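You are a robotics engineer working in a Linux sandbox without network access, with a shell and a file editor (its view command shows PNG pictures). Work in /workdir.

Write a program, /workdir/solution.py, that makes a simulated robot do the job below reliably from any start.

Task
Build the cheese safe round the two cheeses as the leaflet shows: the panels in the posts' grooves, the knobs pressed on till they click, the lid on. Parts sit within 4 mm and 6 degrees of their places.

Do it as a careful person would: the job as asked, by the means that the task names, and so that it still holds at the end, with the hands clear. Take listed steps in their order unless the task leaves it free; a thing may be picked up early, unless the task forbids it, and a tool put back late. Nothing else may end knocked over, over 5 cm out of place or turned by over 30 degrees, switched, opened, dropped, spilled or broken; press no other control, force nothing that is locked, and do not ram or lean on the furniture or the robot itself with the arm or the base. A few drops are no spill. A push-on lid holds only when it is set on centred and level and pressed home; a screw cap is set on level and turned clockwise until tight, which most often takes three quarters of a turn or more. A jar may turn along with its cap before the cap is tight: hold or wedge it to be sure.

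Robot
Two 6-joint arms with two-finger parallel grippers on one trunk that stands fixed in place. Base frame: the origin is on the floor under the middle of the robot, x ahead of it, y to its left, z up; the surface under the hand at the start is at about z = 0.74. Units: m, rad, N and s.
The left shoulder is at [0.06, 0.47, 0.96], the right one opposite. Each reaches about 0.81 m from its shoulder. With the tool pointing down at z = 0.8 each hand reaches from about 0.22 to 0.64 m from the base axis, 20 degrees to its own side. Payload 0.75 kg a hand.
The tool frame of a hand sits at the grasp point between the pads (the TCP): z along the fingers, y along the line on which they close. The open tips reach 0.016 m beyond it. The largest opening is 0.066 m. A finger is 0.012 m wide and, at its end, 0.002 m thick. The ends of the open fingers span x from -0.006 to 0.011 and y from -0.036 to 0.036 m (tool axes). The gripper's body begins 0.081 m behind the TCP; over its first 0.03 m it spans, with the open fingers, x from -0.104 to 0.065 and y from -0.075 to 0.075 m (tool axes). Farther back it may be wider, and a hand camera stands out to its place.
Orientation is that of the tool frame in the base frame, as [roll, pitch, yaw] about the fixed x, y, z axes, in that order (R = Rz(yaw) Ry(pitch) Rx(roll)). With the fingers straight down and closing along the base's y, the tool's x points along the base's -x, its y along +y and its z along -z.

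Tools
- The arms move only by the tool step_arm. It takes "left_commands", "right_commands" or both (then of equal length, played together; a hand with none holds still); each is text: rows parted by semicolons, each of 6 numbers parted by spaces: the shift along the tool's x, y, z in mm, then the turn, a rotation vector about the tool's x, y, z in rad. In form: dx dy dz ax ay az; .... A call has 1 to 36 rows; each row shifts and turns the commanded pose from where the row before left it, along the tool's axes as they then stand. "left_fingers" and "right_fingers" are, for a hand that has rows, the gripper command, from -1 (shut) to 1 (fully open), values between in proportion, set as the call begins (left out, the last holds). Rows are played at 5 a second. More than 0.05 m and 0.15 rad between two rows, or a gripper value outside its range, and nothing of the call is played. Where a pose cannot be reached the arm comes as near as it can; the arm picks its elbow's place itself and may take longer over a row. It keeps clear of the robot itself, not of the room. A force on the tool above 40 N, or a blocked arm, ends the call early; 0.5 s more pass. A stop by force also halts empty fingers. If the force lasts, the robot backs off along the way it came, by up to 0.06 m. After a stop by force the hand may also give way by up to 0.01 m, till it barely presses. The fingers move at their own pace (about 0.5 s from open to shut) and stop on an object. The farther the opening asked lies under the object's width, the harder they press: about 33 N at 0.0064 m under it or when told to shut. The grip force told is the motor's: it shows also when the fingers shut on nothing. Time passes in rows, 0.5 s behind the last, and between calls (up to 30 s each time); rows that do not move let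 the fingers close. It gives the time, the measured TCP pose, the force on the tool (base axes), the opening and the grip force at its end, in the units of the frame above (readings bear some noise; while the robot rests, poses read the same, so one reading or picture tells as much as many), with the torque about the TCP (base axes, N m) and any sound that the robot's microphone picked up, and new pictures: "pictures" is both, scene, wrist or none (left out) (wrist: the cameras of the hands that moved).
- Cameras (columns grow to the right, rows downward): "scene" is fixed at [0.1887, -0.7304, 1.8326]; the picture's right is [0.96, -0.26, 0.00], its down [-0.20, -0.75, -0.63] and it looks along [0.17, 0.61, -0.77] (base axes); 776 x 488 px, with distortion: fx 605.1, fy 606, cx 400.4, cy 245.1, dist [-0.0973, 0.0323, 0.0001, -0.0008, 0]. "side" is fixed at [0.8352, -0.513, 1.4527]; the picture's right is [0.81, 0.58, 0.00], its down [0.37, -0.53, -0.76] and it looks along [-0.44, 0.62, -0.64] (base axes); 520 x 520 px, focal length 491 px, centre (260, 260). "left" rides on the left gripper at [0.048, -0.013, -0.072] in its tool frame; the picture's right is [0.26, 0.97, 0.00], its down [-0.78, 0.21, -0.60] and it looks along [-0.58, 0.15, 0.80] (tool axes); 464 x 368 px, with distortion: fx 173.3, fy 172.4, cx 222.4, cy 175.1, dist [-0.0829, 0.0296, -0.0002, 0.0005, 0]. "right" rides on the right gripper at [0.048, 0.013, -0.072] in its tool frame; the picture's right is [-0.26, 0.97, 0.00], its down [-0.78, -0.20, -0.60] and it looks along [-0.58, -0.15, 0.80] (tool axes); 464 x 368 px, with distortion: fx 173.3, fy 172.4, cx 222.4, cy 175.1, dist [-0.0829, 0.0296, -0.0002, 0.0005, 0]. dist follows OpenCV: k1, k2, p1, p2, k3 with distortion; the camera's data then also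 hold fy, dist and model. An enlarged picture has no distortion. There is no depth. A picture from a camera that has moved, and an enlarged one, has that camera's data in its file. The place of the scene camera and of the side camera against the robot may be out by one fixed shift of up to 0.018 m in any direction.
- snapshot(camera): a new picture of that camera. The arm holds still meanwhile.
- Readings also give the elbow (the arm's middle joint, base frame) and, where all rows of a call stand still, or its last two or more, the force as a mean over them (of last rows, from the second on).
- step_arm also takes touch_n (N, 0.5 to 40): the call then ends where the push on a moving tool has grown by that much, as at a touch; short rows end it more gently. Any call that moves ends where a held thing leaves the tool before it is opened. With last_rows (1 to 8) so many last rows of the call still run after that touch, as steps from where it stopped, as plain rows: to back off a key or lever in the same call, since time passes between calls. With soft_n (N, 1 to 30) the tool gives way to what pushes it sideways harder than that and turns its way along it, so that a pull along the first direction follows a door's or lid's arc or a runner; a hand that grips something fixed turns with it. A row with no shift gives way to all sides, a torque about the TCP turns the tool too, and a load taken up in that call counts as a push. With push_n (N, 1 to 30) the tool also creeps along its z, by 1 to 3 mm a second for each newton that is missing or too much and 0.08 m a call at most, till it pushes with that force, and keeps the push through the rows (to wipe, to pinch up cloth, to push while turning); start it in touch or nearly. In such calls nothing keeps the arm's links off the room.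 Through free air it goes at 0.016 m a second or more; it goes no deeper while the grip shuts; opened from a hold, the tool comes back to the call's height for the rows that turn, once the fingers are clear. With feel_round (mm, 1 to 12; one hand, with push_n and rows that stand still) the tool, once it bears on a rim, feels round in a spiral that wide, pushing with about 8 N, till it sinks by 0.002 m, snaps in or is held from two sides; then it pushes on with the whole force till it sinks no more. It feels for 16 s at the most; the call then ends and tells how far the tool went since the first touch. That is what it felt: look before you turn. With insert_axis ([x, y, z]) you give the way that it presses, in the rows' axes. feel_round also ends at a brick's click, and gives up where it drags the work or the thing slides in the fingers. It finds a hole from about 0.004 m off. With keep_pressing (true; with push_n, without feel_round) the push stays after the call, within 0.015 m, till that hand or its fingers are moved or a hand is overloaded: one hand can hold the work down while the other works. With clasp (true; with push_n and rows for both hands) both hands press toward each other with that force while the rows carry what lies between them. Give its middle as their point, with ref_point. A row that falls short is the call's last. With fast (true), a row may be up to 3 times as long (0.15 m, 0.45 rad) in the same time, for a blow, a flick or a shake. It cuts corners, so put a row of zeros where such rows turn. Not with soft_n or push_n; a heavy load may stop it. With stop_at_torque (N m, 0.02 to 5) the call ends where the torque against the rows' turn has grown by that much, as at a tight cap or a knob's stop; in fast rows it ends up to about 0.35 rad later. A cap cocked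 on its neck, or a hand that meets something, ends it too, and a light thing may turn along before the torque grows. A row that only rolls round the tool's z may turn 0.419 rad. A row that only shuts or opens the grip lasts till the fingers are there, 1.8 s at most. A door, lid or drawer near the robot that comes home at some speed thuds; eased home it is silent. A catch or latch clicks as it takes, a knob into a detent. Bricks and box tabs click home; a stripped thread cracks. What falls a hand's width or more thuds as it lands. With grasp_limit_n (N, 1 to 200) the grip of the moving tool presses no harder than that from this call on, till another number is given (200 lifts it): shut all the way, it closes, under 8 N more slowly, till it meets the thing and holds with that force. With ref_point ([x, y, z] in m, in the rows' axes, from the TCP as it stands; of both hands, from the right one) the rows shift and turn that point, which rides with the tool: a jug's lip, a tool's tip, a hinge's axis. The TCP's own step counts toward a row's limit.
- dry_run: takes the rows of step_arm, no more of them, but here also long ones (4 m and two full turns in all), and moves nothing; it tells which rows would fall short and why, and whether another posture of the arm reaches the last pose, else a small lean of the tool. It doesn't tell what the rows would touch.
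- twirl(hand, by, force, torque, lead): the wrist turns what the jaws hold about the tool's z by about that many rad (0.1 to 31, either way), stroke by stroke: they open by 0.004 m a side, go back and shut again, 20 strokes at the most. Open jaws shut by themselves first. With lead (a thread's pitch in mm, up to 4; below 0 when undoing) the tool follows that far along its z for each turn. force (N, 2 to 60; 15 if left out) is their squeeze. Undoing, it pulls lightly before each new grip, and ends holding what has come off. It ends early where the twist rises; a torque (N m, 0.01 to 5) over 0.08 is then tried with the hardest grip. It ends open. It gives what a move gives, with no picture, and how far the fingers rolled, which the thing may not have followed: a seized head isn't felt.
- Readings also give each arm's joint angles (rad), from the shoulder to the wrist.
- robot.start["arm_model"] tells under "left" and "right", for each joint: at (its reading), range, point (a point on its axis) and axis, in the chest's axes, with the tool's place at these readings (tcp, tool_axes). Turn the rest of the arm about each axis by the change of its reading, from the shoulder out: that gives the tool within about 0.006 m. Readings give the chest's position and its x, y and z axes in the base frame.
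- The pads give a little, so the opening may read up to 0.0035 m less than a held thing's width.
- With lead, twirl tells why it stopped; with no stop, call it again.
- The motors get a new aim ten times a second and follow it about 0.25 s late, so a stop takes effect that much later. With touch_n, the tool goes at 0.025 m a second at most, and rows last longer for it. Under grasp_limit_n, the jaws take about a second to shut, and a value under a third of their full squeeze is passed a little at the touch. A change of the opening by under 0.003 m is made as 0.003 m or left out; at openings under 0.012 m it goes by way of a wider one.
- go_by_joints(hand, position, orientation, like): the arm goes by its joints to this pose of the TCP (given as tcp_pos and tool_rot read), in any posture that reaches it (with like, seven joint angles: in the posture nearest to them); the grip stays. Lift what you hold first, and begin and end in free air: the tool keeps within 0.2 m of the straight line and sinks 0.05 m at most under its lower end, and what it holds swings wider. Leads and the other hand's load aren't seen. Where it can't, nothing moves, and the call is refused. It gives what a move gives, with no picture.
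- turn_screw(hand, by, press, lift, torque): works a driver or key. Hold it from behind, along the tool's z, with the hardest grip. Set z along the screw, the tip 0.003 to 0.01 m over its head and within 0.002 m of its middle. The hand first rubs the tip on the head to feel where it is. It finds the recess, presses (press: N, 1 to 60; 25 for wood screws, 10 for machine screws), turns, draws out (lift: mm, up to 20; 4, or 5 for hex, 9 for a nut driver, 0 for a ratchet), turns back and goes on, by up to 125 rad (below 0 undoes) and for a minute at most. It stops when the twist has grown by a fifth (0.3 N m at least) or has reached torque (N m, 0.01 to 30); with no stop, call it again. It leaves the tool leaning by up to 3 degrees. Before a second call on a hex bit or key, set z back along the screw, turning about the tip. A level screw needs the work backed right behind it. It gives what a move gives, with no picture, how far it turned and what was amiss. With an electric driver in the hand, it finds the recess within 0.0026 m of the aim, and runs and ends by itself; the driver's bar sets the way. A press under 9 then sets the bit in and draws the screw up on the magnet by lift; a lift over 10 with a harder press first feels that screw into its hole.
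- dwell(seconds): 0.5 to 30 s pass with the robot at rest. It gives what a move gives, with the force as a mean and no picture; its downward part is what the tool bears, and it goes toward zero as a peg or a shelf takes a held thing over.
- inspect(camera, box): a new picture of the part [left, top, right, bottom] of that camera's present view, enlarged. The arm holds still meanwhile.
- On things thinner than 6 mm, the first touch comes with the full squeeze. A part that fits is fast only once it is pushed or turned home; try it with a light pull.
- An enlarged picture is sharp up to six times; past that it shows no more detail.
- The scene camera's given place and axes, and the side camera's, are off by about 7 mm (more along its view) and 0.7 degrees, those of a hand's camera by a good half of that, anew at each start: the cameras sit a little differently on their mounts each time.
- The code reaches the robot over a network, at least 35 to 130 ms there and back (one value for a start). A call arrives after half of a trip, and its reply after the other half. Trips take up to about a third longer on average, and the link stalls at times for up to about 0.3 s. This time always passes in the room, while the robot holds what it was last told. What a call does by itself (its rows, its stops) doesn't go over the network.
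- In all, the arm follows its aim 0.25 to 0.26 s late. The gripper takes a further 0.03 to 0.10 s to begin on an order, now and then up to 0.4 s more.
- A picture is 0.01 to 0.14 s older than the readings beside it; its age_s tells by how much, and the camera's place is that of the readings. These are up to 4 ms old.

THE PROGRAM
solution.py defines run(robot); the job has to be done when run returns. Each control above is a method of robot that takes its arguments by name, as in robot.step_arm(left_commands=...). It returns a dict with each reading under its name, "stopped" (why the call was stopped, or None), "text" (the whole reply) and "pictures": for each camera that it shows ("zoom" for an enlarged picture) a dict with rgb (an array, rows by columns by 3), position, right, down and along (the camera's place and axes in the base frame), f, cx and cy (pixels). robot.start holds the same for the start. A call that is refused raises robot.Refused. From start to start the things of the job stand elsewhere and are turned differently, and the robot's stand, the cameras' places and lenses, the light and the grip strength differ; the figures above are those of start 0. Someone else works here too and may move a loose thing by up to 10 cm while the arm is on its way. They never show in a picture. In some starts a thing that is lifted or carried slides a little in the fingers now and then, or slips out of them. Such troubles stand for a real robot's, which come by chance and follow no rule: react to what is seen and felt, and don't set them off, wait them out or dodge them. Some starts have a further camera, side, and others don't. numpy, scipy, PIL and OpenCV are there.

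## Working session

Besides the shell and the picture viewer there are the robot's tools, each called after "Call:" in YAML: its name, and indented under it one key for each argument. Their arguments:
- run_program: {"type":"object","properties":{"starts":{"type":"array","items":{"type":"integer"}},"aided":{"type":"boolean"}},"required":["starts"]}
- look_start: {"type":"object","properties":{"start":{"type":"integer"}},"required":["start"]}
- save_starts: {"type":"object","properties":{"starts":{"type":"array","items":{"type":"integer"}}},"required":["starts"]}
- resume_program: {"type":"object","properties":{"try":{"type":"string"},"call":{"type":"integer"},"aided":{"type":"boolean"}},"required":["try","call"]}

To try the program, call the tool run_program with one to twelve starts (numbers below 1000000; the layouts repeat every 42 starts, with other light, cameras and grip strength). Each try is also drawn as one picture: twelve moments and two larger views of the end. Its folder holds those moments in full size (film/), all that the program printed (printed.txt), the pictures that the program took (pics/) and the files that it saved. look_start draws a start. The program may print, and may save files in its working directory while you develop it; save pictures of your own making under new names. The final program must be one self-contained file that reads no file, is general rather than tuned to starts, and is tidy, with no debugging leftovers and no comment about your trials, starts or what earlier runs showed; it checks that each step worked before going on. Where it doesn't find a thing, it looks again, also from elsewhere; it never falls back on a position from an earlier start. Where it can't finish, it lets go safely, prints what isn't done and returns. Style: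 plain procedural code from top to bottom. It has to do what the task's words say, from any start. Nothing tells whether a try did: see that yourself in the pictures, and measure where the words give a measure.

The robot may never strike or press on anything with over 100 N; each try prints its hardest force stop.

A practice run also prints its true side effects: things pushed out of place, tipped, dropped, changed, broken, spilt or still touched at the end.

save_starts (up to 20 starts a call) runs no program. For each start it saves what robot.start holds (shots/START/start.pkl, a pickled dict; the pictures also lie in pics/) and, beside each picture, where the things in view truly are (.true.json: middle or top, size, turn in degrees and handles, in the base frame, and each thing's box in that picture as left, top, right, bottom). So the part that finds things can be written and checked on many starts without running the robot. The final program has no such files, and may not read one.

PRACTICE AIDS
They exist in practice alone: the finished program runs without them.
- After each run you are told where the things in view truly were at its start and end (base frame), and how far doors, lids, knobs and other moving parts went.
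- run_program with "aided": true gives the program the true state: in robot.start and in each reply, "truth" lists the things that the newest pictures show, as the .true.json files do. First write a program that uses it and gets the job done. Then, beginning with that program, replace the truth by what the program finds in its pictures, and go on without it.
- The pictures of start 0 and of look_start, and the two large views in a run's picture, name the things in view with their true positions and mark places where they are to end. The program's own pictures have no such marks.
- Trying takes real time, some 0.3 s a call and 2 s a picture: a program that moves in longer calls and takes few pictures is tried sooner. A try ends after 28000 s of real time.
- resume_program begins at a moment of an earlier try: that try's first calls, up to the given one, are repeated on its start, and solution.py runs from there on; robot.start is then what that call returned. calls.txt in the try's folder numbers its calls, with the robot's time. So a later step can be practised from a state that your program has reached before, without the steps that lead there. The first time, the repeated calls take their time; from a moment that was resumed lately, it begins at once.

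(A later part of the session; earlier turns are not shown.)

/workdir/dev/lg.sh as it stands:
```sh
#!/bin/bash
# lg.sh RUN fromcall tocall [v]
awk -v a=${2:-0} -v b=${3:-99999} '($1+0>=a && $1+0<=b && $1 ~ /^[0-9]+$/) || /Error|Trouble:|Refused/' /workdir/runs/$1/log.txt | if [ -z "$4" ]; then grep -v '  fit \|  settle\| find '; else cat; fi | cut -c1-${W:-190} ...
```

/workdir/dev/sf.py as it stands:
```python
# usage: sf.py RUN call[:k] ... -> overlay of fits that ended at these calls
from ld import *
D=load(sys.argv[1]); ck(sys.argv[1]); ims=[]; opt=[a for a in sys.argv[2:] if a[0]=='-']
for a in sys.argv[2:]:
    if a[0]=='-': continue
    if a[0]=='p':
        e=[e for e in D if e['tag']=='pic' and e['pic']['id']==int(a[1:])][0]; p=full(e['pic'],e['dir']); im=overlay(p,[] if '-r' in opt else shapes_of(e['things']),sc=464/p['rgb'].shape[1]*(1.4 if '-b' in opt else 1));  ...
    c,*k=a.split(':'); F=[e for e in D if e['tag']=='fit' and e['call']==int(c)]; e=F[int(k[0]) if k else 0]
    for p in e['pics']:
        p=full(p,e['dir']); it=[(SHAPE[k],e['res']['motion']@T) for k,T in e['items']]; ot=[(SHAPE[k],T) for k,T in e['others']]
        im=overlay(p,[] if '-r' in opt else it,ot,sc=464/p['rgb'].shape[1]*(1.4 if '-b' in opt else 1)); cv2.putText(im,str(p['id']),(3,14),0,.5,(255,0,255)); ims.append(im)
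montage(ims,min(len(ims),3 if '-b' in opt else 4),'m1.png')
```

View /workdir/dev/m1.png

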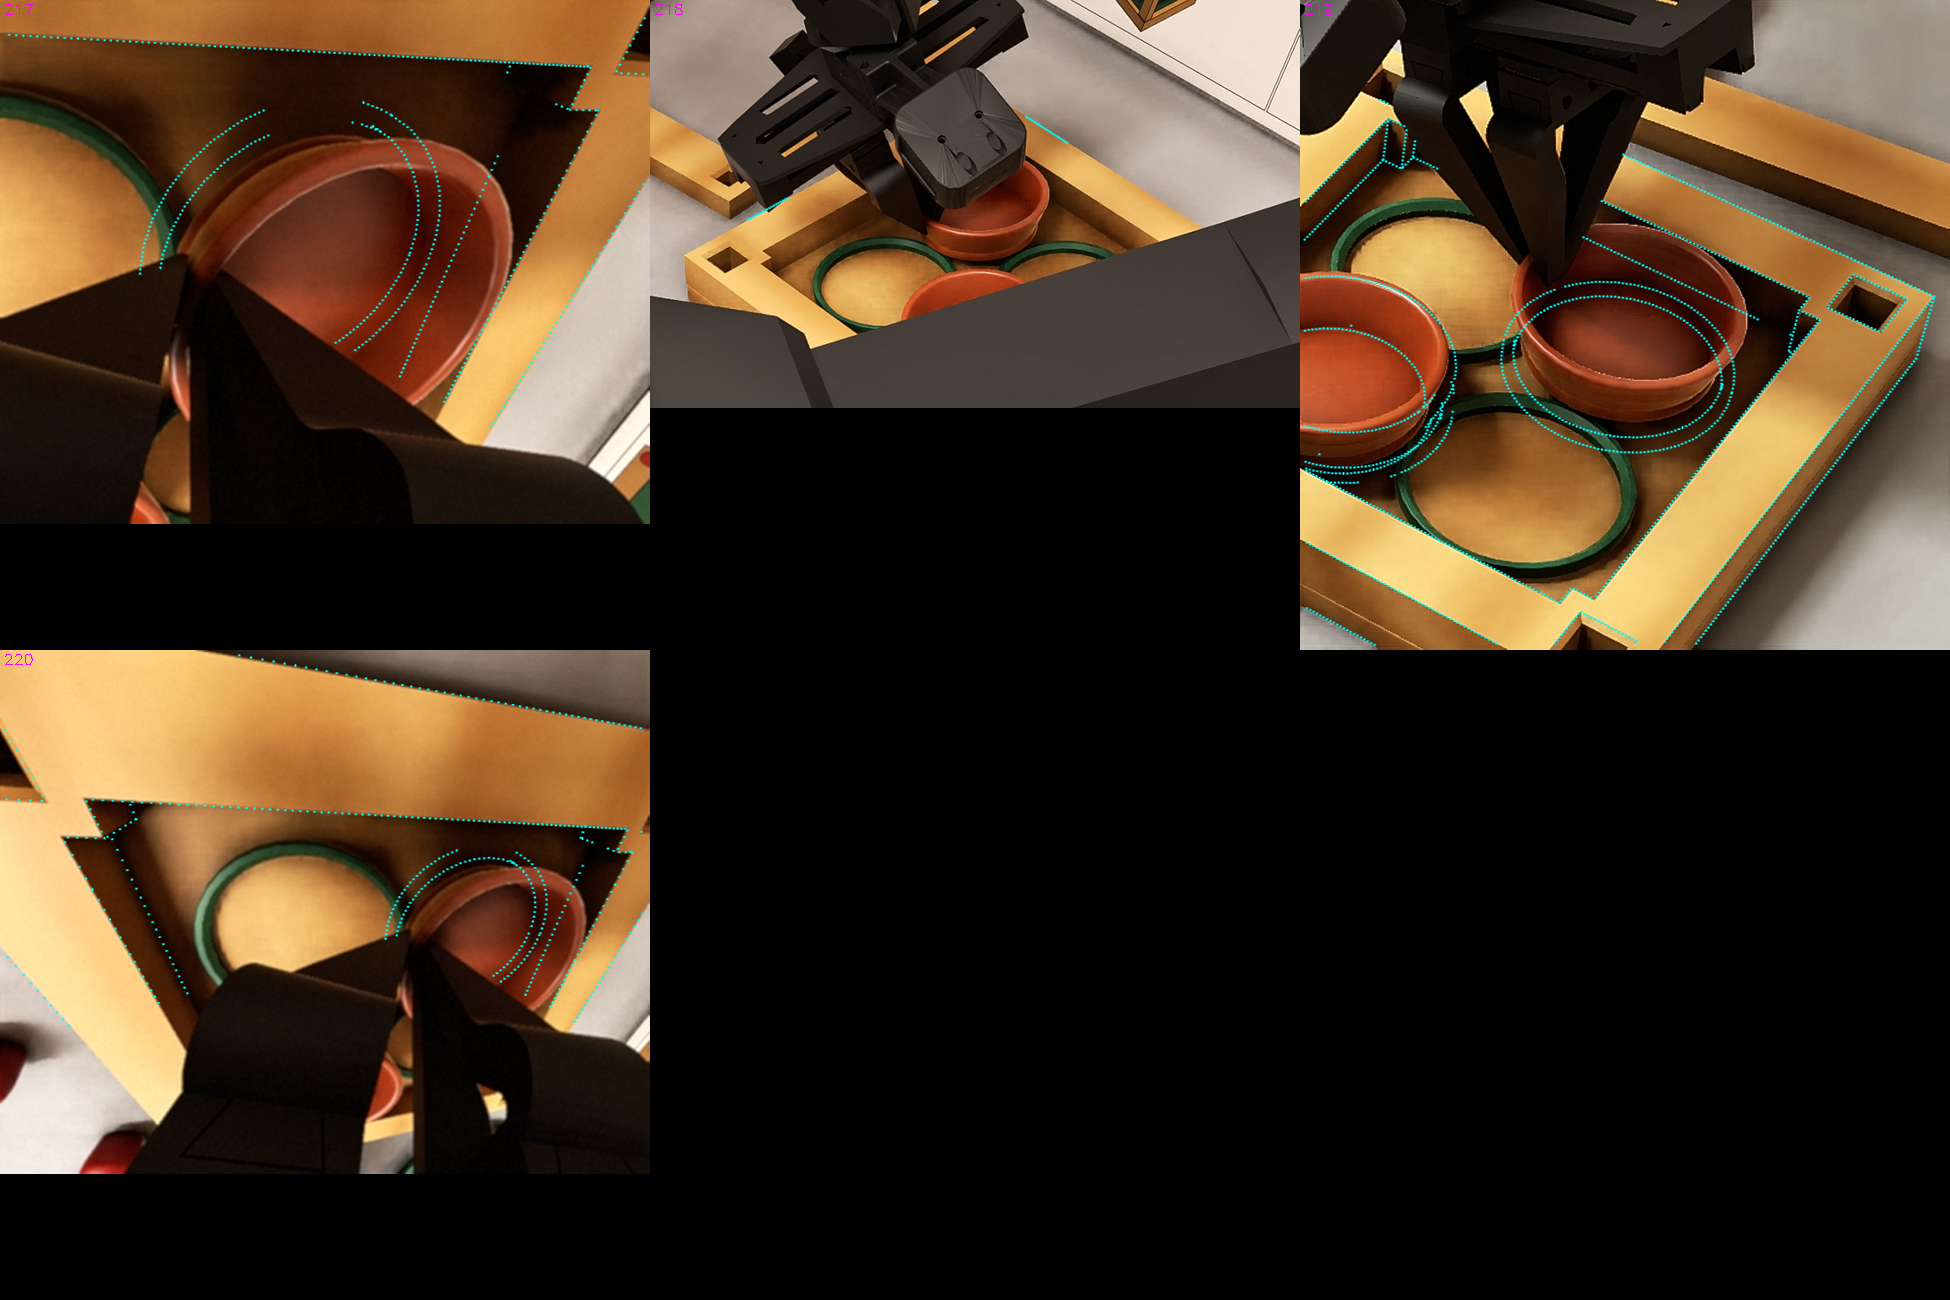

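```bash
cd /workdir && cat dev/src/60_calibrate.py dev/src/65_things.py
```

```text
# ---------------------------------------------------------------- calibration

def box_shape(low, high):
    return make_shape([block(low, high) / MM], gap=1000), np.eye(4)


def set_up(robot):
    """Notes the start readings and the cameras, and brings both arms to known commands, clear of the table."""
    for state in (LINK, ARM, CAMERA, THINGS, ROOM):
        state.clear()
    LINK.update(robot=robot, heard='', site=None)
    for hand in HANDS:
        ARM[hand] = dict(cal=np.zeros(24), lag=np.zeros((2, 6)), held=None, grip=None)
    take_readings(robot.start)
    for name, picture in robot.start['pictures'].items():
        CAMERA[name] = dict(lens=lens_of(picture), pose=place_of(picture))
    for hand in HANDS:
        CAMERA[hand]['mount'] = inv(links(hand, ARM[hand]['q'])[2]) @ CAMERA[hand].pop('pose')
    ROOM.update(table=box_shape((0.2, -1, 0), (1.2, 1.2, TABLE)), stand=box_shape((-0.5, -1, 0), (0.18, 1, 0.85)),
                unknown=box_shape((0.2, -1, 0), (1.2, 1.2, TABLE + 0.19)), leaflet=box_shape((0.76, -0.3, 0), (1.2, 0.7, 1.3)))
    for hand in HANDS:
        T = tool_at(hand)
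        ARM[hand].update(command=T, aim=ARM[hand]['q'])
        anchor(hand, joints_for(hand, shift(z=max(0.0, 1.04 - T[2, 3])) @ T, 0.2))
    for hand in HANDS:
        travel(hand, PARK[hand], OPENING)


def gaze(eye, target, hand, roll, aside=0.0, ahead=0.14):
    """A tool pose with its camera at eye and the target in the part of the picture that the fingers leave free."""
    view = unit(target - eye)
    across = unit(np.cross(view, rz(roll)[:, 0]))
    R = np.array([np.cross(across, view), across, view]).T @ rz(np.pi) @ rx(aside) @ ry(ahead)
    return pose(R, eye - R @ eye_of(hand)[:3, 3])


def rough_places(wide, base):
    """Where the base at its known pose may appear in a whole view, if the camera is turned a little on its mount."""
    cuts, eye, turn = cuts_of([new_thing('base')]), wide['pose'][:3, 3], np.eye(4)
    free_of_robot(wide)
    for reach in (0.09, 0.04, 0.02):
        yaws = yaw_of(base) + np.linspace(-2.2, 2.2, 7) * max(reach, 0.04)
        place = search(cuts, [dict(wide, pose=inv(turn) @ wide['pose'])], around(base[:3, 3], reach), yaws)[0][1]
        known, found = unit(base[:3, 3] - eye), unit(place[:3, 3] + (0, 0, TABLE) - eye)
        step = np.cross(known, found)
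        step += known * (yaw_of(inv(base) @ place) - step[2]) * known[2]
        turn = turn @ shift(*eye) @ twist(np.r_[0, 0, 0, step]) @ shift(*-eye)
    return [turn @ base, base]


def fit_base(picture, starts, widths):
    """The best of the base's fits to a picture from several starts."""
    best = None
    for T in starts:
        fit = fit_edges([(SHAPE['base'], T)], [picture], T, [0.012] * 3 + [0.06] * 3, widths=widths)
        if best is None or fit['match'] * fit['colour'] > best['match'] * best['colour']:
            best = dict(fit, pose=fit['motion'] @ T)
        if best['match'] > 0.75:
            break
    return best


def base_sighting(name, wide, starts):
    """Measures the base as a camera sees it, without trusting the camera's place."""
    T = fit_base(wide, starts, (5, 3.5, 2.5, 1.5, 1))['pose']
    close = take_picture(name, apply(T, SHAPE['base']['corners']), 12)
    if close is None:
        return None
    starts = [T] + starts + [T @ shift(*step) for step in 0.012 * BOX_SIDES]
    fit = fit_base(close, starts, (4, 2.5, 1.5, 1, 0.6, 0.4, 0.3, 0.3))
    if fit['match'] < 0.66 or fit['colour'] < 0.6 or fit['count'] < 150:
        return None
    spread = fit['spread'] + np.diag(np.repeat([0.3 * MM, 0.001], 3) ** 2)
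    return dict(q=wide['q'], seen=inv(close['pose']) @ fit['pose'], weight=np.linalg.cholesky(inv(spread)).T)


def solve_calibration(hand, sightings, base, base_free):
    """Fits the arm's calibration, and if free the base's place, to the sightings.  Gives the base and the misfit."""
    spread = np.r_[CALIBRATION_SPREAD, np.array([0.05, 0.05, 0.3]) if base_free else np.full(3, 1e-6)]
    placed = lambda x: base @ pose(rz(x[26]), (x[24], x[25], 0))

    def misfit(x):
        to_base, eye = inv(placed(x)), eye_of(hand, x[:24])
        return np.array([s['weight'] @ untwist(to_base @ tool_at(hand, s['q'], x[:24]) @ eye @ s['seen']) for s in sightings])

    x = least_squares(lambda x: np.r_[misfit(x).ravel(), x / spread], np.r_[ARM[hand]['cal'], 0, 0, 0],
                      loss='soft_l1', f_scale=2, x_scale=spread, max_nfev=15, ftol=1e-3).x
    ARM[hand]['cal'] = x[:24]
    return placed(x), float(np.median(norm(misfit(x))))


def calibration_views(hand, base, count, seed):
    """Joint vectors, as unlike each other as can be, from which the hand's camera sees the base."""
    random, scene, points, options = np.random.default_rng(seed), obstacles(hand), hand_points(OPENING), []
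    for _ in range(3000):
        eye = random.uniform((0.2, base[1, 3] - 0.45, 1.04), (0.6, base[1, 3] + 0.4, 1.2))
        if unit(eye - base[:3, 3])[2] > 0.62 and len(options) < 150:
            T = gaze(eye, base[:3, 3], hand, *random.uniform((-np.pi, -0.45, 0.05), (np.pi, 0.45, 0.25)))
            q = joints_for(hand, T, -0.1)
            if q is not None and abs(q[3]) < 1.3 and T[2, 2] < -0.5 and room_at(hand, q, points, scene) > 0.025:
                options.append(q)
    weight, chosen, ordered = np.array([2, 2, 2, 1.5, 1.5, 0.6]), [ARM[hand]['q']], [ARM[hand]['q']]
    while options and len(chosen) <= count:
        chosen.append(max(options, key=lambda q: norm((np.array(chosen) - q) * weight).min()))
    del chosen[0]
    while chosen:
        ordered.append(chosen.pop(int(np.argmin(norm(np.array(chosen) - ordered[-1])))))
    return ordered[1:]


def first_sight():
    """Looks for the base with the left hand's camera from one place after another."""
    for x, y, ahead in ((0.38, 0.16, 0.46), (0.34, 0.0, 0.46), (0.40, 0.34, 0.48), (0.30, -0.02, 0.44)):
        target = np.array([ahead, y - 0.04, TABLE])
        travel('left', gaze(np.array([x, y + 0.06, 1.16]), target, 'left', 0.0))
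        rest('left')
        wide = take_picture('left')
        note_table_colour(wide)
        places = search(cuts_of([new_thing('base')]), [wide], around(target, 0.3), np.radians(np.arange(0, 90, 4)), 2, 0.1)
        sighting = base_sighting('left', wide, [place @ turn @ shift(z=TABLE) for _, place in places for turn in turns(4)[:2]])
        if sighting:
            T = wide['pose'] @ sighting['seen']
            return sighting, pose(rz(yaw_of(T)), (T[0, 3], T[1, 3], TABLE))
    raise Trouble('the base is not in sight')


def calibrate(seed):
    """Calibrates both arms and the fixed cameras against the base.  Gives its pose and the whole views taken."""
    for hand in HANDS:
        ARM[hand]['cal'] = np.zeros(24)
    sighting, base = first_sight()
    views = []
    for hand, sightings in (('left', [sighting]), ('right', [])):
        if sightings:
            base = solve_calibration(hand, sightings, base, True)[0]
        for q in calibration_views(hand, base, 11, seed):
            travel(hand, tool_at(hand, q))
            rest(hand)
            views.append(take_picture(hand))
            if 'white' not in CAMERA[hand]:
                note_table_colour(views[-1])
            sighting = base_sighting(hand, views[-1], rough_places(views[-1], base))
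            if sighting:
                sightings.append(sighting)
                base, misfit = solve_calibration(hand, sightings, base, hand == 'left')
        park(hand)
        if len(sightings) < 6 or misfit > 8:
            raise Trouble('the %s arm could not be calibrated' % hand)
    for view in views:
        view['pose'] = camera_pose(view['name'], view['q'])
    for name in [name for name in CAMERA if name not in HANDS]:
        wide = take_picture(name)
        note_table_colour(wide)
        sighting = base_sighting(name, wide, rough_places(wide, base))
        if sighting and norm(untwist(inv(wide['pose']) @ base @ inv(sighting['seen']))) < 0.07:
            wide['pose'] = CAMERA[name]['pose'] = base @ inv(sighting['seen'])
            views.append(wide)
        else:
            del CAMERA[name]
    return base, views
# ---------------------------------------------------------------- keeping track of the things
# A thing has a kind, a pose and the thing that it sits in ('on'; None on the table or in a hand).  Also noted:
# whether it is seated in the safe and has clicked there, its slot in a rack ('home'), whether it is lost or lies
# askew after a fall, and the grasps that failed on it.

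ROUND = ('saucer', 'cheese', 'knob')
LOOKOUTS = {'left': ((0.34, 0.62), (0.5, 0.5), (0.42, 0.3), (0.32, 0.12)),
            'right': ((0.34, -0.4), (0.5, -0.34), (0.42, -0.14))}


def new_thing(kind, T=shift(z=TABLE), on=None):
    home = on and (on, inv(on['pose']) @ T)
    return dict(kind=kind, pose=T, on=on, seated=False, clicked=False, home=home, lost=False, askew=False, failed=[])


def root_thing(thing):
    return root_thing(thing['on']) if thing['on'] else thing


def holder_of(thing):
    return next((hand for hand in HANDS if ARM[hand]['held'] is thing), None)


def group_of(thing):
    """The thing and all that sits in it."""
    return [thing] + [t for child in THINGS if child['on'] is thing for t in group_of(child)]


def all_but(things):
    return [t for t in THINGS if not any(t is s for s in things)]


def corners_of(things):
    return np.concatenate([apply(T, shape['corners']) for shape, T in shapes_of(things)])


def move_things(things, motion):
    for thing in things:
        thing['pose'] = motion @ thing['pose']


def displacement(thing, T):
    """How far the thing's corners lie from the nearest ones of a like thing at the pose T."""
    corners = SHAPE[thing['kind']]['corners']
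    return norm(apply(thing['pose'], corners)[:, None] - apply(T, corners)).min(1).max()


def level_pose(thing):
    return pose(rz(yaw_of(thing['pose'])), thing['pose'][:3, 3] * (1, 1, 0))


def resting_pose(thing):
    """The thing's pose; if it stands on the table, without the small lean and lift that measuring gives it."""
    return thing['pose'] if thing['on'] or thing['askew'] or holder_of(thing) else level_pose(thing) @ shift(z=TABLE)


def standing_body(things, slack):
    """Things as one body that may have slid by slack on the table.  Those inside the safe's walls are left out."""
    walled = any(thing['kind'] == 'panel' for thing in things)
    turn = 1e-4 if things[0]['kind'] in ROUND and lean_of(things[0]['pose']) < 0.5 else 0.06
    return (shapes_of([thing for thing in things if not (walled and thing['kind'] in ROUND)]),
            shift(*things[0]['pose'][:3, 3]), [slack, slack, 1 * MM, 1e-3, 1e-3, turn])


def convincing(fit):
    matched = fit['match'] > 0.5 or fit['share'] > 0.72 and fit['count'] > 200
    return matched and fit['count'] >= 20 and fit['colour'] > (0.4 if fit['count'] > 600 else 0.55)


def merit_of(fit):
    return (fit['match'] + fit['share']) / 2 * fit['colour']


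def best_views(views, point, count):
    """The views that show the point largest, well inside the picture and not behind the robot."""
    def size(view):
        seen = apply(inv(view['pose']), point[None])
        if not inside(view['lens'], pixels(view['lens'], seen), 15)[0] or hidden(point[None], view['pose'][:3, 3], solids(view['robot']))[0]:
            return 0
        return view['lens']['f'][0] / norm(seen[0])
    return sorted(views, key=size)[-count:]


def find_group(things, views, area, known):
    """Searches the area for things that form one body, in a place that none of the known things takes up.

    Moves them there and gives the merit of the match, or 0 if they are not found.
    """
    origin, kind = level_pose(things[0]), things[0]['kind']
    upright = lean_of(things[0]['pose']) < 0.5 or lean_of(things[0]['pose']) > 2.6
    period = 1 if kind in ROUND and upright else 90 if kind in ('frame', 'lid') else 360
    yaws = yaw_of(origin) + np.radians(np.arange(0, period, 4))
    taken, before = solids(shapes_of(known)), [t['pose'] for t in things]
    alike = [t for t in known if t['kind'] in ROUND and TINT[t['kind']] == TINT[kind]]
    places = search(cuts_of(things, origin), views, area, yaws, 8, 0.02, alike)
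    best, merit, first = before, 0.0, None
    for score, place in places:
        for thing, T in zip(things, before):
            thing['pose'] = place @ inv(origin) @ T
        cores = solids(shapes_of(things))[1][:, :3]
        if score < max(0.35 if kind == 'knob' else 0.2, 0.75 * (first or 0)) or clearance(cores, taken) < 0:
            continue
        pictures = best_views(views, things[0]['pose'][:3, 3], 5)
        fit, = fit_bodies([standing_body(things, 4 * MM)], pictures, shapes_of(all_but(things)), (4, 2.5, 1.5, 1))
        if convincing(fit) and score * merit_of(fit) > merit:
            best, merit = [fit['motion'] @ t['pose'] for t in things], score * merit_of(fit)
            first = first or score
    for thing, T in zip(things, best):
        thing['pose'] = T
    return merit


def in_place(things, views):
    """Whether one of the views shows the things where they are noted, or none of them shows that place at all."""
    shown = False
    for view in best_views(views, things[0]['pose'][:3, 3], 3)[::-1]:
        fit, = fit_bodies([standing_body(things, 4 * MM)], [view], shapes_of(all_but(things)), (4, 2.5, 1.5, 1))
        place = things[0]['pose'][:3, 3]
        if fit['match'] > 0.62 and fit['colour'] > 0.55 and norm(apply(fit['motion'], place) - place) < 0.01:
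            return True
        shown |= fit['count'] >= 16
    return not shown


def take_stock(names):
    """Looks with these cameras whether anything on the table has moved, and notes where to.  Gives what has."""
    views, moved = [take_picture(name) for name in names], []
    for thing in [t for t in THINGS if not (t['on'] or t['lost'] or holder_of(t))]:
        group, before = group_of(thing), thing['pose']
        if not in_place(group, views) and find_group(group, views, around(before[:3, 3], 0.13), all_but(group)):
            if displacement(thing, before) > 0.012:
                moved.append(thing)
            else:
                move_things(group, before @ inv(thing['pose']))
    return moved


def look_round(jitter=0.0):
    """Whole views of the table from both hands' lookouts and from the fixed cameras."""
    views = []
    for hand in HANDS:
        park(OTHER[hand])
        for x, y in LOOKOUTS[hand]:
            target = np.array([x + 0.05 + jitter, y - jitter, TABLE])
            eye = target + unit((SHOULDER[hand] - target) * (1, 1, 0)) * (0.1 + jitter) + (0, 0, 0.4)
            travel(hand, gaze(eye, target, hand, 0.0, ahead=0.1))
            views.append(take_picture(hand))
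    park('right')
    return views + [take_picture(name) for name in CAMERA if name not in HANDS]


def survey(base, views):
    """Finds all the parts."""
    THINGS[:] = [new_thing('base', base)]
    post_rack, panel_rack = new_thing('post_rack'), new_thing('panel_rack')
    wanted = [[new_thing('frame')], [new_thing('lid')],
              [panel_rack] + [new_thing('panel', shift(y=y * MM, z=TABLE + 5 * MM), panel_rack) for _, y in PANEL_SLOTS],
              [post_rack] + [new_thing('post', shift(x=x * MM, z=TABLE + 22 * MM), post_rack) for x, _ in POST_SLOTS]]
    wanted += [[new_thing(kind)] for kind in ['saucer'] * 2 + ['cheese'] * 2 + ['knob'] * 4]
    views = views[::4]
    for jitter in (0.0, 0.05, -0.04):
        views = views + look_round(jitter)
        for things in list(wanted):
            if find_group(things, views, WHOLE_TABLE, THINGS):
                THINGS.extend(things)
                wanted = [other for other in wanted if other is not things]
        if not wanted:
            break
    else:
        raise Trouble('not found: ' + ', '.join(things[-1]['kind'] for things in wanted))
    for rack in (post_rack, panel_rack):
        rack['first'] = rack['pose']
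    ground = corners_of(THINGS)[:, :2]
    LINK['ground'] = ConvexHull(ground).equations
    LINK['middle'] = base[1, 3]
    near = ground[np.abs(ground[:, 1] - base[1, 3]) < 0.12, 0].max()
    lean = pose(ry(0.3), (max(near + 0.025, 0.66), base[1, 3], TABLE))
    ROOM['leaflet'] = box_shape((0, -0.25, -0.05), (0.3, 0.4, 0.4))[0], lean
    del ROOM['unknown']
```

```bash
cd /workdir && cat dev/src/40_vision.py dev/src/75_measure.py
```

```text
# ---------------------------------------------------------------- pictures

def lens_of(picture):
    return dict(f=np.array([picture['f'], picture.get('fy', picture['f'])]), dist=picture.get('dist'),
                centre=np.array([picture['cx'], picture['cy']]), size=np.array(picture['rgb'].shape[1::-1]))


def place_of(picture):
    axes = np.array([picture['right'], picture['down'], picture['along']]).T
    return pose(Rotation.from_matrix(axes).as_matrix(), picture['position'])


def pixels(lens, points):
    """Pixels of points given in the camera's frame; far outside the picture for those out of sight."""
    xy = points[:, :2] / np.maximum(points[:, 2:], 1e-4)
    if lens['dist'] is not None:
        k1, k2, p1, p2, _ = lens['dist']
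        x, y = np.clip(xy, -3, 3).T
        r2 = x * x + y * y
        g = 1 + k1 * r2 + k2 * r2 * r2
        xy = np.c_[x * g + 2 * p1 * x * y + p2 * (r2 + 2 * x * x), y * g + p1 * (r2 + 2 * y * y) + 2 * p2 * x * y]
    return np.where(points[:, 2:] > 0.005, np.clip(xy * lens['f'] + lens['centre'], -1e4, 1e4), -1e4)


def inside(lens, uv, border=3):
    return np.all((uv > border) & (uv < lens['size'] - 1 - border), 1)


def camera_pose(name, q=None):
    return tool_at(name, q) @ eye_of(name) if name in HANDS else CAMERA[name]['pose']


def take_picture(name, points=None, border=8):
    """A picture from a camera: its whole view, or enlarged round the points (None if they are out of sight)."""
    if points is None:
        picture = LINK['robot'].snapshot(camera=name)['pictures'][name]
    else:
        lens = CAMERA[name]['lens']
        uv = pixels(lens, apply(inv(camera_pose(name)), points))
        uv = uv[inside(lens, uv, -20)]
        if len(uv) < 3:
            return None
        low, high = uv.min(0) - border, uv.max(0) + border
        half = np.maximum((high - low) / 2, lens['size'] / 12)
        low, high = np.maximum((low + high) / 2 - half, 0), np.minimum((low + high) / 2 + half, lens['size'])
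        picture = LINK['robot'].inspect(camera=name, box=[int(v) for v in (*low, *high)])['pictures']['zoom']
    return dict(name=name, rgb=picture['rgb'], lens=lens_of(picture), pose=camera_pose(name), blurred={},
                q=ARM[name]['q'] if name in HANDS else None, robot=arm_shapes('left') + arm_shapes('right'))


def note_table_colour(picture):
    """The table's colour in a camera's whole view is its white for all later pictures."""
    spots = np.array([(x, y, TABLE) for x in np.arange(0.3, 0.68, 0.01) for y in np.arange(-0.4, 0.7, 0.01)])
    uv = pixels(picture['lens'], apply(inv(picture['pose']), spots))
    u, v = uv[inside(picture['lens'], uv)].astype(int).T
    rgb = picture['rgb'][v, u] + 2.0
    pale = (rgb.min(1) > 0.6 * rgb.max(1)) & (rgb.max(1) > 70)
    CAMERA[picture['name']]['white'] = np.median(rgb[pale], 0) if pale.sum() > 50 else np.array([160.0, 150, 135])


def colours(picture):
    """How much each pixel looks like wood, yellow, red, green, dark and the bare table."""
    if 'colours' not in picture:
        rgb = (cv2.GaussianBlur(picture['rgb'].astype(np.float32), (0, 0), 0.7) + 2) / CAMERA[picture['name']]['white']
        r, g, b = np.moveaxis(rgb, 2, 0)
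        hue = np.degrees(np.arctan2(0.866 * (g - b), r - (g + b) / 2))
        hue = np.where(hue < -90, hue + 360, hue)
        value = rgb.max(2)
        strength = 1 - rgb.min(2) / value
        band = lambda *edges: np.interp(hue, edges, (0, 1, 1, 0))
        vivid = np.interp(strength, (0.25, 0.42), (0, 1)) * np.interp(value, (0.08, 0.16), (0, 1))
        green = np.interp(strength, (0.14, 0.28), (0, 1)) * np.interp(value, (0.05, 0.1), (0, 1)) * band(80, 110, 185, 205)
        pale = (1 - vivid) * (1 - green)
        lit = np.interp(value, (0.36, 0.56), (0, 1))
        picture['colours'] = np.dstack([vivid * band(12, 21, 45, 54), vivid * band(26, 34, 65, 75),
                                        vivid * band(-25, -12, 17, 25), green, pale * (1 - lit), pale * lit]).astype(np.float32)
    return picture['colours']


def lit(picture):
    """Where the picture has light enough to show edges."""
    if 'lit' not in picture:
        value = (cv2.blur(picture['rgb'], (4, 4)) / CAMERA[picture['name']]['white']).max(2)
        picture['lit'] = cv2.dilate(value, np.ones((17, 17), np.uint8)) > 0.22
    return picture['lit']


def blurred(picture, level):
    """The picture with shadows evened out and colour stressed, blurred for a search at this level."""
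    if level not in picture['blurred']:
        root = np.sqrt(cv2.GaussianBlur(picture['rgb'].astype(np.float32), (0, 0), 0.7 * 2 ** level) + 4)
        picture['blurred'][level] = 2 * root - root.mean(2, keepdims=True)
    return picture['blurred'][level]


# ---------------------------------------------------------------- fitting edge models

def shapes_of(things):
    return [(SHAPE[thing['kind']], thing['pose']) for thing in things]


def edge_samples(items, picture, others, most=700):
    """Points on the edges of (shape, pose) pairs that the picture should show.

    Gives the points, their pixels, the edge normals in the picture (pointing into the shape) and their colours.
    """
    lens, view, eye = picture['lens'], inv(picture['pose']), picture['pose'][:3, 3]
    E = np.concatenate([np.concatenate([apply(T, s['edges'][:, :2]), s['edges'][:, 2:] @ T[:3, :3].T], 1) for s, T in items])
    tint = np.concatenate([shape['tint'] for shape, _ in items])
    facing = (E[:, 2:] * unit(eye - E[:, :2].mean(1))[:, None]).sum(2)
    shown = (facing.prod(1) < 0) | np.concatenate([shape['sharp'] for shape, _ in items]) & (facing.min(1) > 0)
    E, tint = E[shown], tint[shown]
    length = norm(unit(E[:, 0] - eye) - unit(E[:, 1] - eye)) * lens['f'][0]
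    total = np.r_[0, np.cumsum(length)]
    at = np.arange(0.5, total[-1], max(np.clip(total[-1] / 40, 1, 3), total[-1] / (4 * most)))
    k = np.searchsorted(total, at) - 1
    X = E[k, 0] + (E[k, 1] - E[k, 0]) * ((at - total[k]) / length[k])[:, None]
    uv = pixels(lens, apply(view, X))
    keep = np.flatnonzero(inside(lens, uv))
    keep = keep[lit(picture)[uv[keep, 1].astype(int), uv[keep, 0].astype(int)]]
    keep = keep[~hidden(X[keep], eye, solids(items + others + picture['robot']))]
    keep = keep[::len(keep) // most + 1]
    X, k = X[keep], k[keep]
    uv = pixels(lens, apply(view, X))
    normal = unit(pixels(lens, apply(view, X + 1e-4 * unit(E[k, 1] - E[k, 0]))) - uv)[:, ::-1] * (1, -1)
    inward = pixels(lens, apply(view, X - 1e-4 * (E[k, 2] + E[k, 3]))) - uv
    return X, uv, normal * np.where((normal * inward).sum(1) < 0, -1, 1)[:, None], tint[k]


def tint_at(picture, uv, tint):
    u, v = np.moveaxis(np.clip(np.round(uv), 0, picture['lens']['size'] - 1).astype(int), -1, 0)
    return colours(picture)[v, u, tint] + 0.8 * (tint == DARK) * colours(picture)[v, u, BARE]


def edge_candidates(picture, uv, normal, tint, sigma):
    """The strongest picture edges along each normal, within 3 sigma: their offsets (pixels) and weights."""
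    level = int(max(0, np.ceil(np.log2(sigma / 3))))
    step = 0.5 * 2 ** level
    n = int(3 * sigma / step) + 6
    offsets = np.arange(-n, n + 1) * step
    profile = 0
    for aside in (-3 * step, 0, 3 * step):
        g = (uv[:, None] + normal[:, None] * offsets[:, None] + aside * normal[:, None, ::-1] * (1, -1)).astype(np.float32)
        profile = profile + cv2.remap(blurred(picture, level), g[..., 0], g[..., 1], cv2.INTER_LINEAR,
                                      borderMode=cv2.BORDER_REPLICATE) / 3
    slope = norm(profile[:, 2:] - profile[:, :-2])
    before, here, after = slope[:, :-2], slope[:, 1:-1], slope[:, 2:]
    peaks = np.where((here > before) & (here >= after) & (here > 0.15), here, 0)
    best = np.argsort(-peaks, 1)[:, :5]
    before, peaks, after = (np.take_along_axis(a, best, 1) for a in (before, peaks, after))
    found = offsets[2:-2][best] + (peaks > 0) * 0.5 * step * (before - after) / np.minimum(before - 2 * peaks + after, -1e-6)
    own = tint_at(picture, uv[:, None] + normal[:, None] * (found + 1 + 2 * step)[..., None], tint[:, None])
    return found, np.minimum(peaks, 1) * (0.25 + 0.75 * own)


def edge_equations(items, frame, offset, picture, slip, others, width):
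    """What a picture says about a body's motion in frame and about the picture's own slip, linearised.

    Gives the derivatives, the offsets of the candidate edges, their weights, and how well the colour agrees.
    """
    X, uv, normal, tint = edge_samples(items, picture, others)
    if len(X) < 12:
        return None
    seen = apply(inv(picture['pose']), X)
    scale = picture['lens']['f'][0] / seen[:, 2:]
    uv = uv + slip * scale
    sigma = max(0.8, width * MM * np.median(scale))
    found, weight = edge_candidates(picture, uv, normal, tint, sigma)
    push = (np.c_[normal, -(normal * seen[:, :2]).sum(1) / seen[:, 2]] * scale) @ picture['pose'][:3, :3].T @ frame[:3, :3]
    J = np.c_[push, np.cross(apply(inv(frame), X) - offset, push), normal * scale]
    return J / sigma, found / sigma, weight, tint_at(picture, uv + 2 * normal, tint)


def fit_bodies(bodies, pictures, others, widths, gauge=None):
    """Moves bodies till their edges lie on those in the pictures, searching the given widths (mm) one by one.

    A body is a list of (shape, pose) pairs, a frame, and how far it may be off along and about that frame's axes.
    Pictures from other cameras than gauge may be off by a slip of their own.  Gives for each body its motion, the
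    share of its edge points that were matched (match is the worst over the level directions), the share that has
    the right colour, and the spread of the motion.
    """
    slips = np.repeat([1e-6 if gauge in (None, picture['name']) else 1.5 * MM for picture in pictures], 2)
    prior = np.diag(np.concatenate([spread for _, _, spread in bodies] + [slips]) ** -2.0)
    x, first = np.zeros(len(prior)), 6 * len(bodies)
    motions = lambda: [frame @ twist(x[6 * b:6 * b + 6]) @ inv(frame) for b, (_, frame, _) in enumerate(bodies)]
    for width in widths:
        moved = [[(shape, motion @ T) for shape, T in body[0]] for body, motion in zip(bodies, motions())]
        parts = [(np.zeros((0, len(x))), np.zeros((0, 5)), np.zeros((0, 5)), np.zeros(0), np.zeros(0), np.zeros(0))]
        for b, i in itertools.product(range(len(bodies)), range(len(pictures))):
            columns = np.r_[6 * b:6 * b + 6, first + 2 * i:first + 2 * i + 2]
            rest = list(others) + [item for items in moved[:b] + moved[b + 1:] for item in items]
            part = edge_equations(moved[b], bodies[b][1], x[columns[:3]], pictures[i], x[columns[6:]], rest, width)
            if part:
                n = len(part[0])
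                parts.append((part[0] @ np.eye(len(x))[columns], *part[1:], np.full(n, b), np.full(n, min(1 / 6, 15 / n))))
        J, found, weight, own, body, trust = (np.concatenate(a) for a in zip(*parts))
        step = np.zeros(len(x))
        for _ in range(6):
            w = weight * np.exp(-0.5 * (found - (J @ step)[:, None]) ** 2)
            w /= w.sum(1, keepdims=True) + 0.08
            info = J.T @ (J * (trust * w.sum(1))[:, None]) + prior
            step = np.linalg.solve(info, J.T @ (trust * (w * found).sum(1)) - prior @ x)
        x += step
    results = []
    for b, motion in enumerate(motions()):
        level, block = J[body == b, 6 * b:6 * b + 2], slice(6 * b, 6 * b + 6)
        matched = np.linalg.solve(level.T @ level + np.eye(2), level.T @ (level * w.sum(1)[body == b, None]))
        results.append(dict(motion=motion, match=np.linalg.eigvals(matched).real.min(), count=len(level),
                            share=w[body == b].sum() / max(1, len(level)),
                            colour=own[body == b].sum() / max(1, len(level)), spread=inv(info)[block, block]))
    return results


def fit_edges(items, pictures, frame, spread, others=(), widths=(4, 2.5, 1.5, 1, 0.6, 0.4, 0.3), gauge=None):
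    return fit_bodies([(items, frame, spread)], pictures, others, widths, gauge)[0]
# ---------------------------------------------------------------- measuring at close range

FINE = (3, 2, 1.3, 0.8, 0.5, 0.4, 0.3)


class Moved(Trouble):
    """A thing is not where it was; it has been found again."""


def fixed_cameras():
    return [name for name in CAMERA if name not in HANDS]


def close_ups(names, things, margin=8 * MM):
    corners = corners_of(things)
    points = np.concatenate([corners + step for step in margin * BOX_SIDES])
    return [picture for picture in (take_picture(name, points[::max(1, len(points) // 300)]) for name in names) if picture]


def set_pose(thing, T):
    """Notes a measured pose; for a held thing that also tells how it lies in the hand."""
    thing['pose'] = T
    for hand in HANDS:
        if ARM[hand]['held'] is thing:
            ARM[hand]['grip'] = inv(tool_at(hand)) @ T


def watch_table(hand):
    """Makes sure that the table still looks as it did when the hand's way was planned."""
    moved = take_stock([hand] + fixed_cameras())
    if moved:
        raise Moved('the %s has moved' % moved[0]['kind'])


def held_body(hand):
    """The held thing as a body that can slide and swing between the pads."""
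    thing = ARM[hand]['held']
    swing = 0.05 if thing['kind'] in ROUND + ('lid', 'frame') else 0.02
    return shapes_of([thing]), tool_at(hand) @ PAD, [4 * MM, 1.5 * MM, 4 * MM, swing, 0.1, swing]


def locate(things, hand, pictures):
    """Measures a group of things anew, together with what the hand holds.  Searches for the group if it has moved."""
    held = [ARM[hand]['held']] if ARM[hand]['held'] else []
    place = lambda: things[0]['pose'][:3, 3]
    measure = lambda: fit_bodies([standing_body(things, 3 * MM)] + [held_body(hand) for _ in held], pictures,
                                 shapes_of(all_but(things + held)), FINE, hand)
    move_things(things, resting_pose(things[0]) @ inv(things[0]['pose']))
    before, fits = place(), measure()
    if fits[0]['match'] < 0.6 or not convincing(fits[0]):
        views = [take_picture(name) for name in [hand] + fixed_cameras()]
        find_group(things, views, around(before, 0.14), all_but(things))
        if norm(place() - before) > 0.012:
            raise Moved('the %s has moved' % things[0]['kind'])
        fits = measure()
    if not convincing(fits[0]):
        things[0]['lost'] = True
        raise Trouble('the %s is not where it was' % things[0]['kind'])
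    move_things(things, fits[0]['motion'])
    for thing, fit in zip(held, fits[1:]):
        set_pose(thing, fit['motion'] @ thing['pose'])


def fit_freely(thing, pictures, hand, frame, spread, starts=()):
    """The best fit of one thing from its noted pose and, if that does not convince, from other starts."""
    best = None
    for start in [np.eye(4)] + [frame @ twist(x) @ inv(frame) for x in starts]:
        fit = fit_edges([(SHAPE[thing['kind']], start @ thing['pose'])], pictures, frame, spread, shapes_of(all_but([thing])), FINE, hand)
        fit['pose'] = fit['motion'] @ start @ thing['pose']
        if best is None or merit_of(fit) > merit_of(best):
            best = fit
        if best['match'] + best['share'] > 1.42 and convincing(best):
            break
    if thing['kind'] in ROUND:
        best['pose'] = best['pose'] @ pose(rz(yaw_of(inv(best['pose']) @ thing['pose'])))
    return best


def measure_grip(hand, pictures):
    """Measures how the held thing lies between the pads, where it can slide and swing."""
    thing = ARM[hand]['held']
    starts = [(x * MM, 0, z * MM, 0, turn, 0) for x, z in ((0, 0), (0, 6), (5, 3), (-5, 3))
              for turn in (0, 0.08, -0.08, 0.2, -0.2)][1:]
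    fit = fit_freely(thing, pictures, hand, *held_body(hand)[1:], starts)
    if not convincing(fit):
        raise Trouble('the %s is not seen in the hand' % thing['kind'])
    moved = norm(corners_of([thing]) - apply(fit['pose'], SHAPE[thing['kind']]['corners'])).max()
    set_pose(thing, fit['pose'])
    return moved


def turn_to_grooves(post, pictures):
    """Turns a post's model by quarters till its grooves lie where the pictures show them.  Gives the lead of that turn."""
    scores = []
    for turn in turns(4):
        T, score = post['pose'] @ turn, 0
        for picture in pictures:
            X, uv, normal, tint = edge_samples([(SHAPE['post'], T)], picture, shapes_of(all_but([post])), 3000)
            local = np.abs(apply(inv(T), X))
            groove = (local[:, :2].min(1) < 6 * MM) & (local[:, :2].max(1) > 5 * MM) & (local[:, 2] > 0.07)
            if groove.sum() > 5:
                sigma = max(0.8, 0.4 * MM * picture['lens']['f'][0] / norm(T[:3, 3] + 0.11 * T[:3, 2] - picture['pose'][:3, 3]))
                found, weight = edge_candidates(picture, uv[groove], normal[groove], tint[groove], sigma)
                score += ((weight * np.exp(-0.5 * (found / sigma) ** 2)).max(1) - 0.25).sum()
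        scores.append(score)
    set_pose(post, post['pose'] @ turns(4)[int(np.argmax(scores))])
    return np.diff(np.sort(scores))[-1]
```

```bash
cd /workdir && W=140 bash dev/lg.sh 022_start13 120 133 v | grep -v "fit knob\|fit cheese\|fit saucer" | tail -42
```

```text
 126 247 fit frame 1 [126, 27, 112, 114, 125] m0.86 s0.87 c0.99 n1205 [-0.2 0.3 0.3 0. 0. 10.2]
 126 247 find frame 0.70 [534.8 332.8 740.3] 88.6
 126 247 fit lid 1 [11, 62, 121, 123, 97] m0.82 s0.83 c0.96 n560 [ 2.8 -0.2 -2.7 0. 0.2 32. ]
 126 247 find lid 0.62 [ 580.3 -150.2 737.3] 1.8
 126 247 fit panel_rack 5 [126, 123, 97, 62, 125] m0.85 s0.84 c0.93 n2186 [ 1.3 -3.2 -0.2 0. -0.2 12. ]
 126 247 fit panel_rack 5 [126, 123, 62, 97, 125] m0.50 s0.71 c0.75 n2295 [-0.8 -5.1 -0.3 0. -0.1 11. ]
 126 247 fit panel_rack 5 [119, 123, 62, 97, 80] m0.72 s0.73 c0.79 n2409 [ 0.6 -1.5 -0.7 0. -0. 13. ]
 126 247 find panel_rack 0.29 [ 386.3 -123.2 739.8] -91.3
 126 247 fit post_rack 5 [116, 27, 114, 11, 125] m0.76 s0.78 c0.96 n1930 [-1.8 -1.2 0.1 -0.1 -0. 7.8]
 126 247 find post_rack 0.23 [358.2 356.3 740.1] -95.6
 126 247 find saucer 0.44 [651.5 544.5 739.6] -0.0
 126 247 find saucer 0.44 [445.4 617.2 740. ] 0.0
 126 247 find cheese 0.67 [ 502.7 -302.5 739.6] -0.0
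 126 247 find cheese 0.65 [ 417.8 -396.7 739.8] -0.0
 126 247 find knob 0.76 [349.9 131. 740.1] -0.0
 126 247 find knob 0.72 [557.9 -39.8 739.4] -0.0
 126 247 find knob 0.69 [298.1 67.4 740. ] 0.0
 126 247 find knob 0.69 [287.7 291.8 740.2] -0.0
 126 247 ===== saucer cpu 31 wall 198
 126 247 approach left saucer [445.4 617.2 740. ] tilt 17
 132 269 fit base 1 [131] m0.81 s0.82 c0.71 n430 [ 0. 0.8 0.1 0. 0. -0.6]
 132 269 fit frame 1 [131] m0.90 s0.91 c1.00 n232 [ 0. 0.1 -0. 0. 0. 3. ]
 132 269 fit lid 1 [132] m0.00 s0.00 c0.00 n0 [0. 0. 0. 0. 0. 0.]
 132 269 fit lid 1 [131] m0.50 s0.61 c0.62 n24 [-0.5 -0.1 -0.1 -0. 0. 0.7]
 132 269 fit lid 1 [130] m0.00 s0.00 c0.00 n0 [0. 0. 0. 0. 0. 0.]
 132 269 fit lid 1 [130, 132, 131] m0.82 s0.83 c0.98 n24 [-15. 0.3 -1.3 -0. 0.1 8.9]
 132 269 fit lid 1 [130, 132, 131] m0.00 s0.00 c0.00 n0 [0. 0. 0. 0. 0. 0.]
 132 269 fit lid 1 [130, 132, 131] m0.31 s0.37 c0.38 n59 [ -6.9 1.8 -0.6 0. 0. -51.7]
 132 269 fit lid 1 [130, 132, 131] m0.12 s0.66 c0.00 n16 [-0.1 -6.7 -0.3 -0. -0. 2.7]
 132 269 find lid 0.29 [527.8 -49.9 736. ] 90.3
 132 269 fit panel_rack 5 [131] m0.81 s0.83 c0.95 n541 [ 1.1 0.4 -0.2 0. -0. -1.4]
 132 269 fit post_rack 5 [131] m0.80 s0.82 c0.96 n619 [ 0.2 1.2 0.1 -0. -0. -2.4]
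 132 269 STOCK moved [('lid', array([527.8, -49.9, 736. ]))]
 132 269 PRINT Trying again: the lid has moved.
 132 269 ===== recover cpu 32 wall 210
```

```bash
cd /workdir && W=140 bash dev/lg.sh 022_start13 1100 1170 v | grep -v "fit knob\|fit cheese\|fit saucer\|fit lid\|fit frame\|_rack" | tail -48; cd dev; python sf.py 022_start13 1134:1 
```

```text
1103 1449 settle [-0.4 0.6 -0.5 -0.6 0.4 -1.8]
1107 1450 fit panel 1 [1105, 1106, 1107] m0.88 s0.88 c0.95 n1261 [ 0. -0.1 -0.2 2.7 -2. -0.1]
1107 1450 grip moved 0.5 w 4.8
1108 1450 fit base 8 [1105, 1106, 1107, 1108] m0.71 s0.73 c0.73 n1390 [ 0.1 0.1 -0.4 -0.2 0.3 -3.3]
1108 1450 fit panel 1 [1105, 1106, 1107, 1108] m0.88 s0.88 c0.95 n1559 [ 0. 0.1 0.1 -0.8 0.8 -1. ]
1108 1450 settle [-0.2 0.5 -0.7 1.5 -0.4 -6.1]
1126 1477 lower 0.0 [-0.1 1.5 -1.7 -2.4 1.6 0.4] F [3.8 0.1 3.8]
1134 1482 fit base 9 [1131, 1132, 1133, 1134] m0.75 s0.75 c0.77 n2526 [ 0.4 0.3 -0.2 -0.1 0.3 3.3]
1134 1482 fit panel 1 [1131, 1132, 1133] m0.73 s0.80 c0.91 n1034 [-8.9 0.4 0.9 2.9 1.2 1.4]
1134 1482 PRINT Trying again: the panel does not sit right.
1134 1482 ===== recover cpu 523 wall 1805
1138 1482 fit base 9 [1137] m0.61 s0.67 c0.55 n453 [-0.5 0. -0.1 0. 0. -1.2]
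1138 1482 fit base 9 [1135] m0.81 s0.82 c0.90 n397 [ 1.1 1.8 0.1 -0. 0. 2. ]
1138 1482 ===== panel cpu 524 wall 1808
1138 1482 approach left panel [585.6 350.4 768.7] tilt 15
1144 1488 fit base 9 [1142] m0.73 s0.65 c0.53 n452 [-0.4 -0.2 -0.2 0. 0. -1.9]
1144 1488 fit base 9 [1143] m0.81 s0.82 c0.88 n396 [ 0.9 1.7 0.1 -0. 0. 3.1]
1146 1488 fit base 9 [1145, 1146] m0.70 s0.66 c0.63 n1125 [-0.1 -0.2 -0.3 0.2 0.2 -0.4]
1146 1488 fit panel 1 [1145] m0.46 s0.80 c0.84 n412 [ 0.1 -0.1 -1.5 -0.1 -14.7 4.3]
1147 1490 settle [-0.9 -0.1 -0.9 -5.5 0.9 2.9]
1149 1491 fit base 9 [1149] m0.80 s0.68 c0.60 n631 [ 0.1 0.1 -0.3 0. 0. 0.4]
1149 1491 fit panel 1 [1149] m0.78 s0.83 c0.79 n437 [ 0.1 -0.2 -1.1 -1.6 -9.7 2.3]
1151 1494 lower 0.0 [-0.3 0.2 -0.9 0.6 1.7 -1.7] F [2.3 1. 3.3]
1151 1494 settle [-0.3 0.2 -0.9 0.6 1.7 -1.7]
1153 1496 closed 4.8 32.8
1158 1499 fit panel 1 [1156, 1157, 1158] m0.47 s0.70 c0.79 n1070 [ 2. 0.1 2.1 -6.1 28.2 0.6]
1158 1499 fit panel 1 [1156, 1157, 1158] m0.40 s0.69 c0.84 n1032 [ -0.6 0.1 3. -5.9 -53. 1.8]
1158 1499 fit panel 1 [1156, 1157, 1158] m0.39 s0.68 c0.83 n1034 [ -0.6 0.1 3. -6. 106.4 1.7]
1158 1499 fit panel 1 [1156, 1157, 1158] m0.58 s0.70 c0.74 n1086 [ 4.6 -0.4 1.3 -5.7 -187.7 19.3]
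1158 1499 fit panel 1 [1156, 1157, 1158] m0.80 s0.85 c0.89 n1021 [ -8.3 -0.1 5.5 -6.6 221.5 5.7]
1158 1499 grip moved 10.7 w 4.8
1158 1499 set_into left
1158 1499 ===== set cpu 526 wall 1829
1158 1499 PRINT Trying again: no free way for the left arm.
1158 1499 ===== recover cpu 527 wall 1830
1163 1502 fit base 8 [1162] m0.58 s0.60 c0.41 n579 [-0.9 -0.6 -0.5 0.1 -0. 1.9]
1163 1502 fit base 8 [1160] m0.80 s0.82 c0.87 n359 [ 1.1 2. 0.1 -0. 0. 3.3]
1163 1502 set_into left
1163 1502 ===== set cpu 528 wall 1838
1163 1502 PRINT Trying again: no free way for the left arm.
1163 1502 ===== recover cpu 529 wall 1840
1168 1506 fit base 8 [1167] m0.55 s0.60 c0.43 n591 [-0.9 -0.5 -0.5 0. -0. 0.8]
1168 1506 fit base 8 [1165] m0.81 s0.83 c0.89 n362 [ 1.2 2. 0.2 -0. 0. 2.8]
1168 1506 put_away left
1168 1506 set_into left
1168 1506 ===== set cpu 530 wall 1847
1168 1506 PRINT Trying again: the panel cannot be set in with this grip.
1168 1506 ===== recover cpu 530 wall 1847
```

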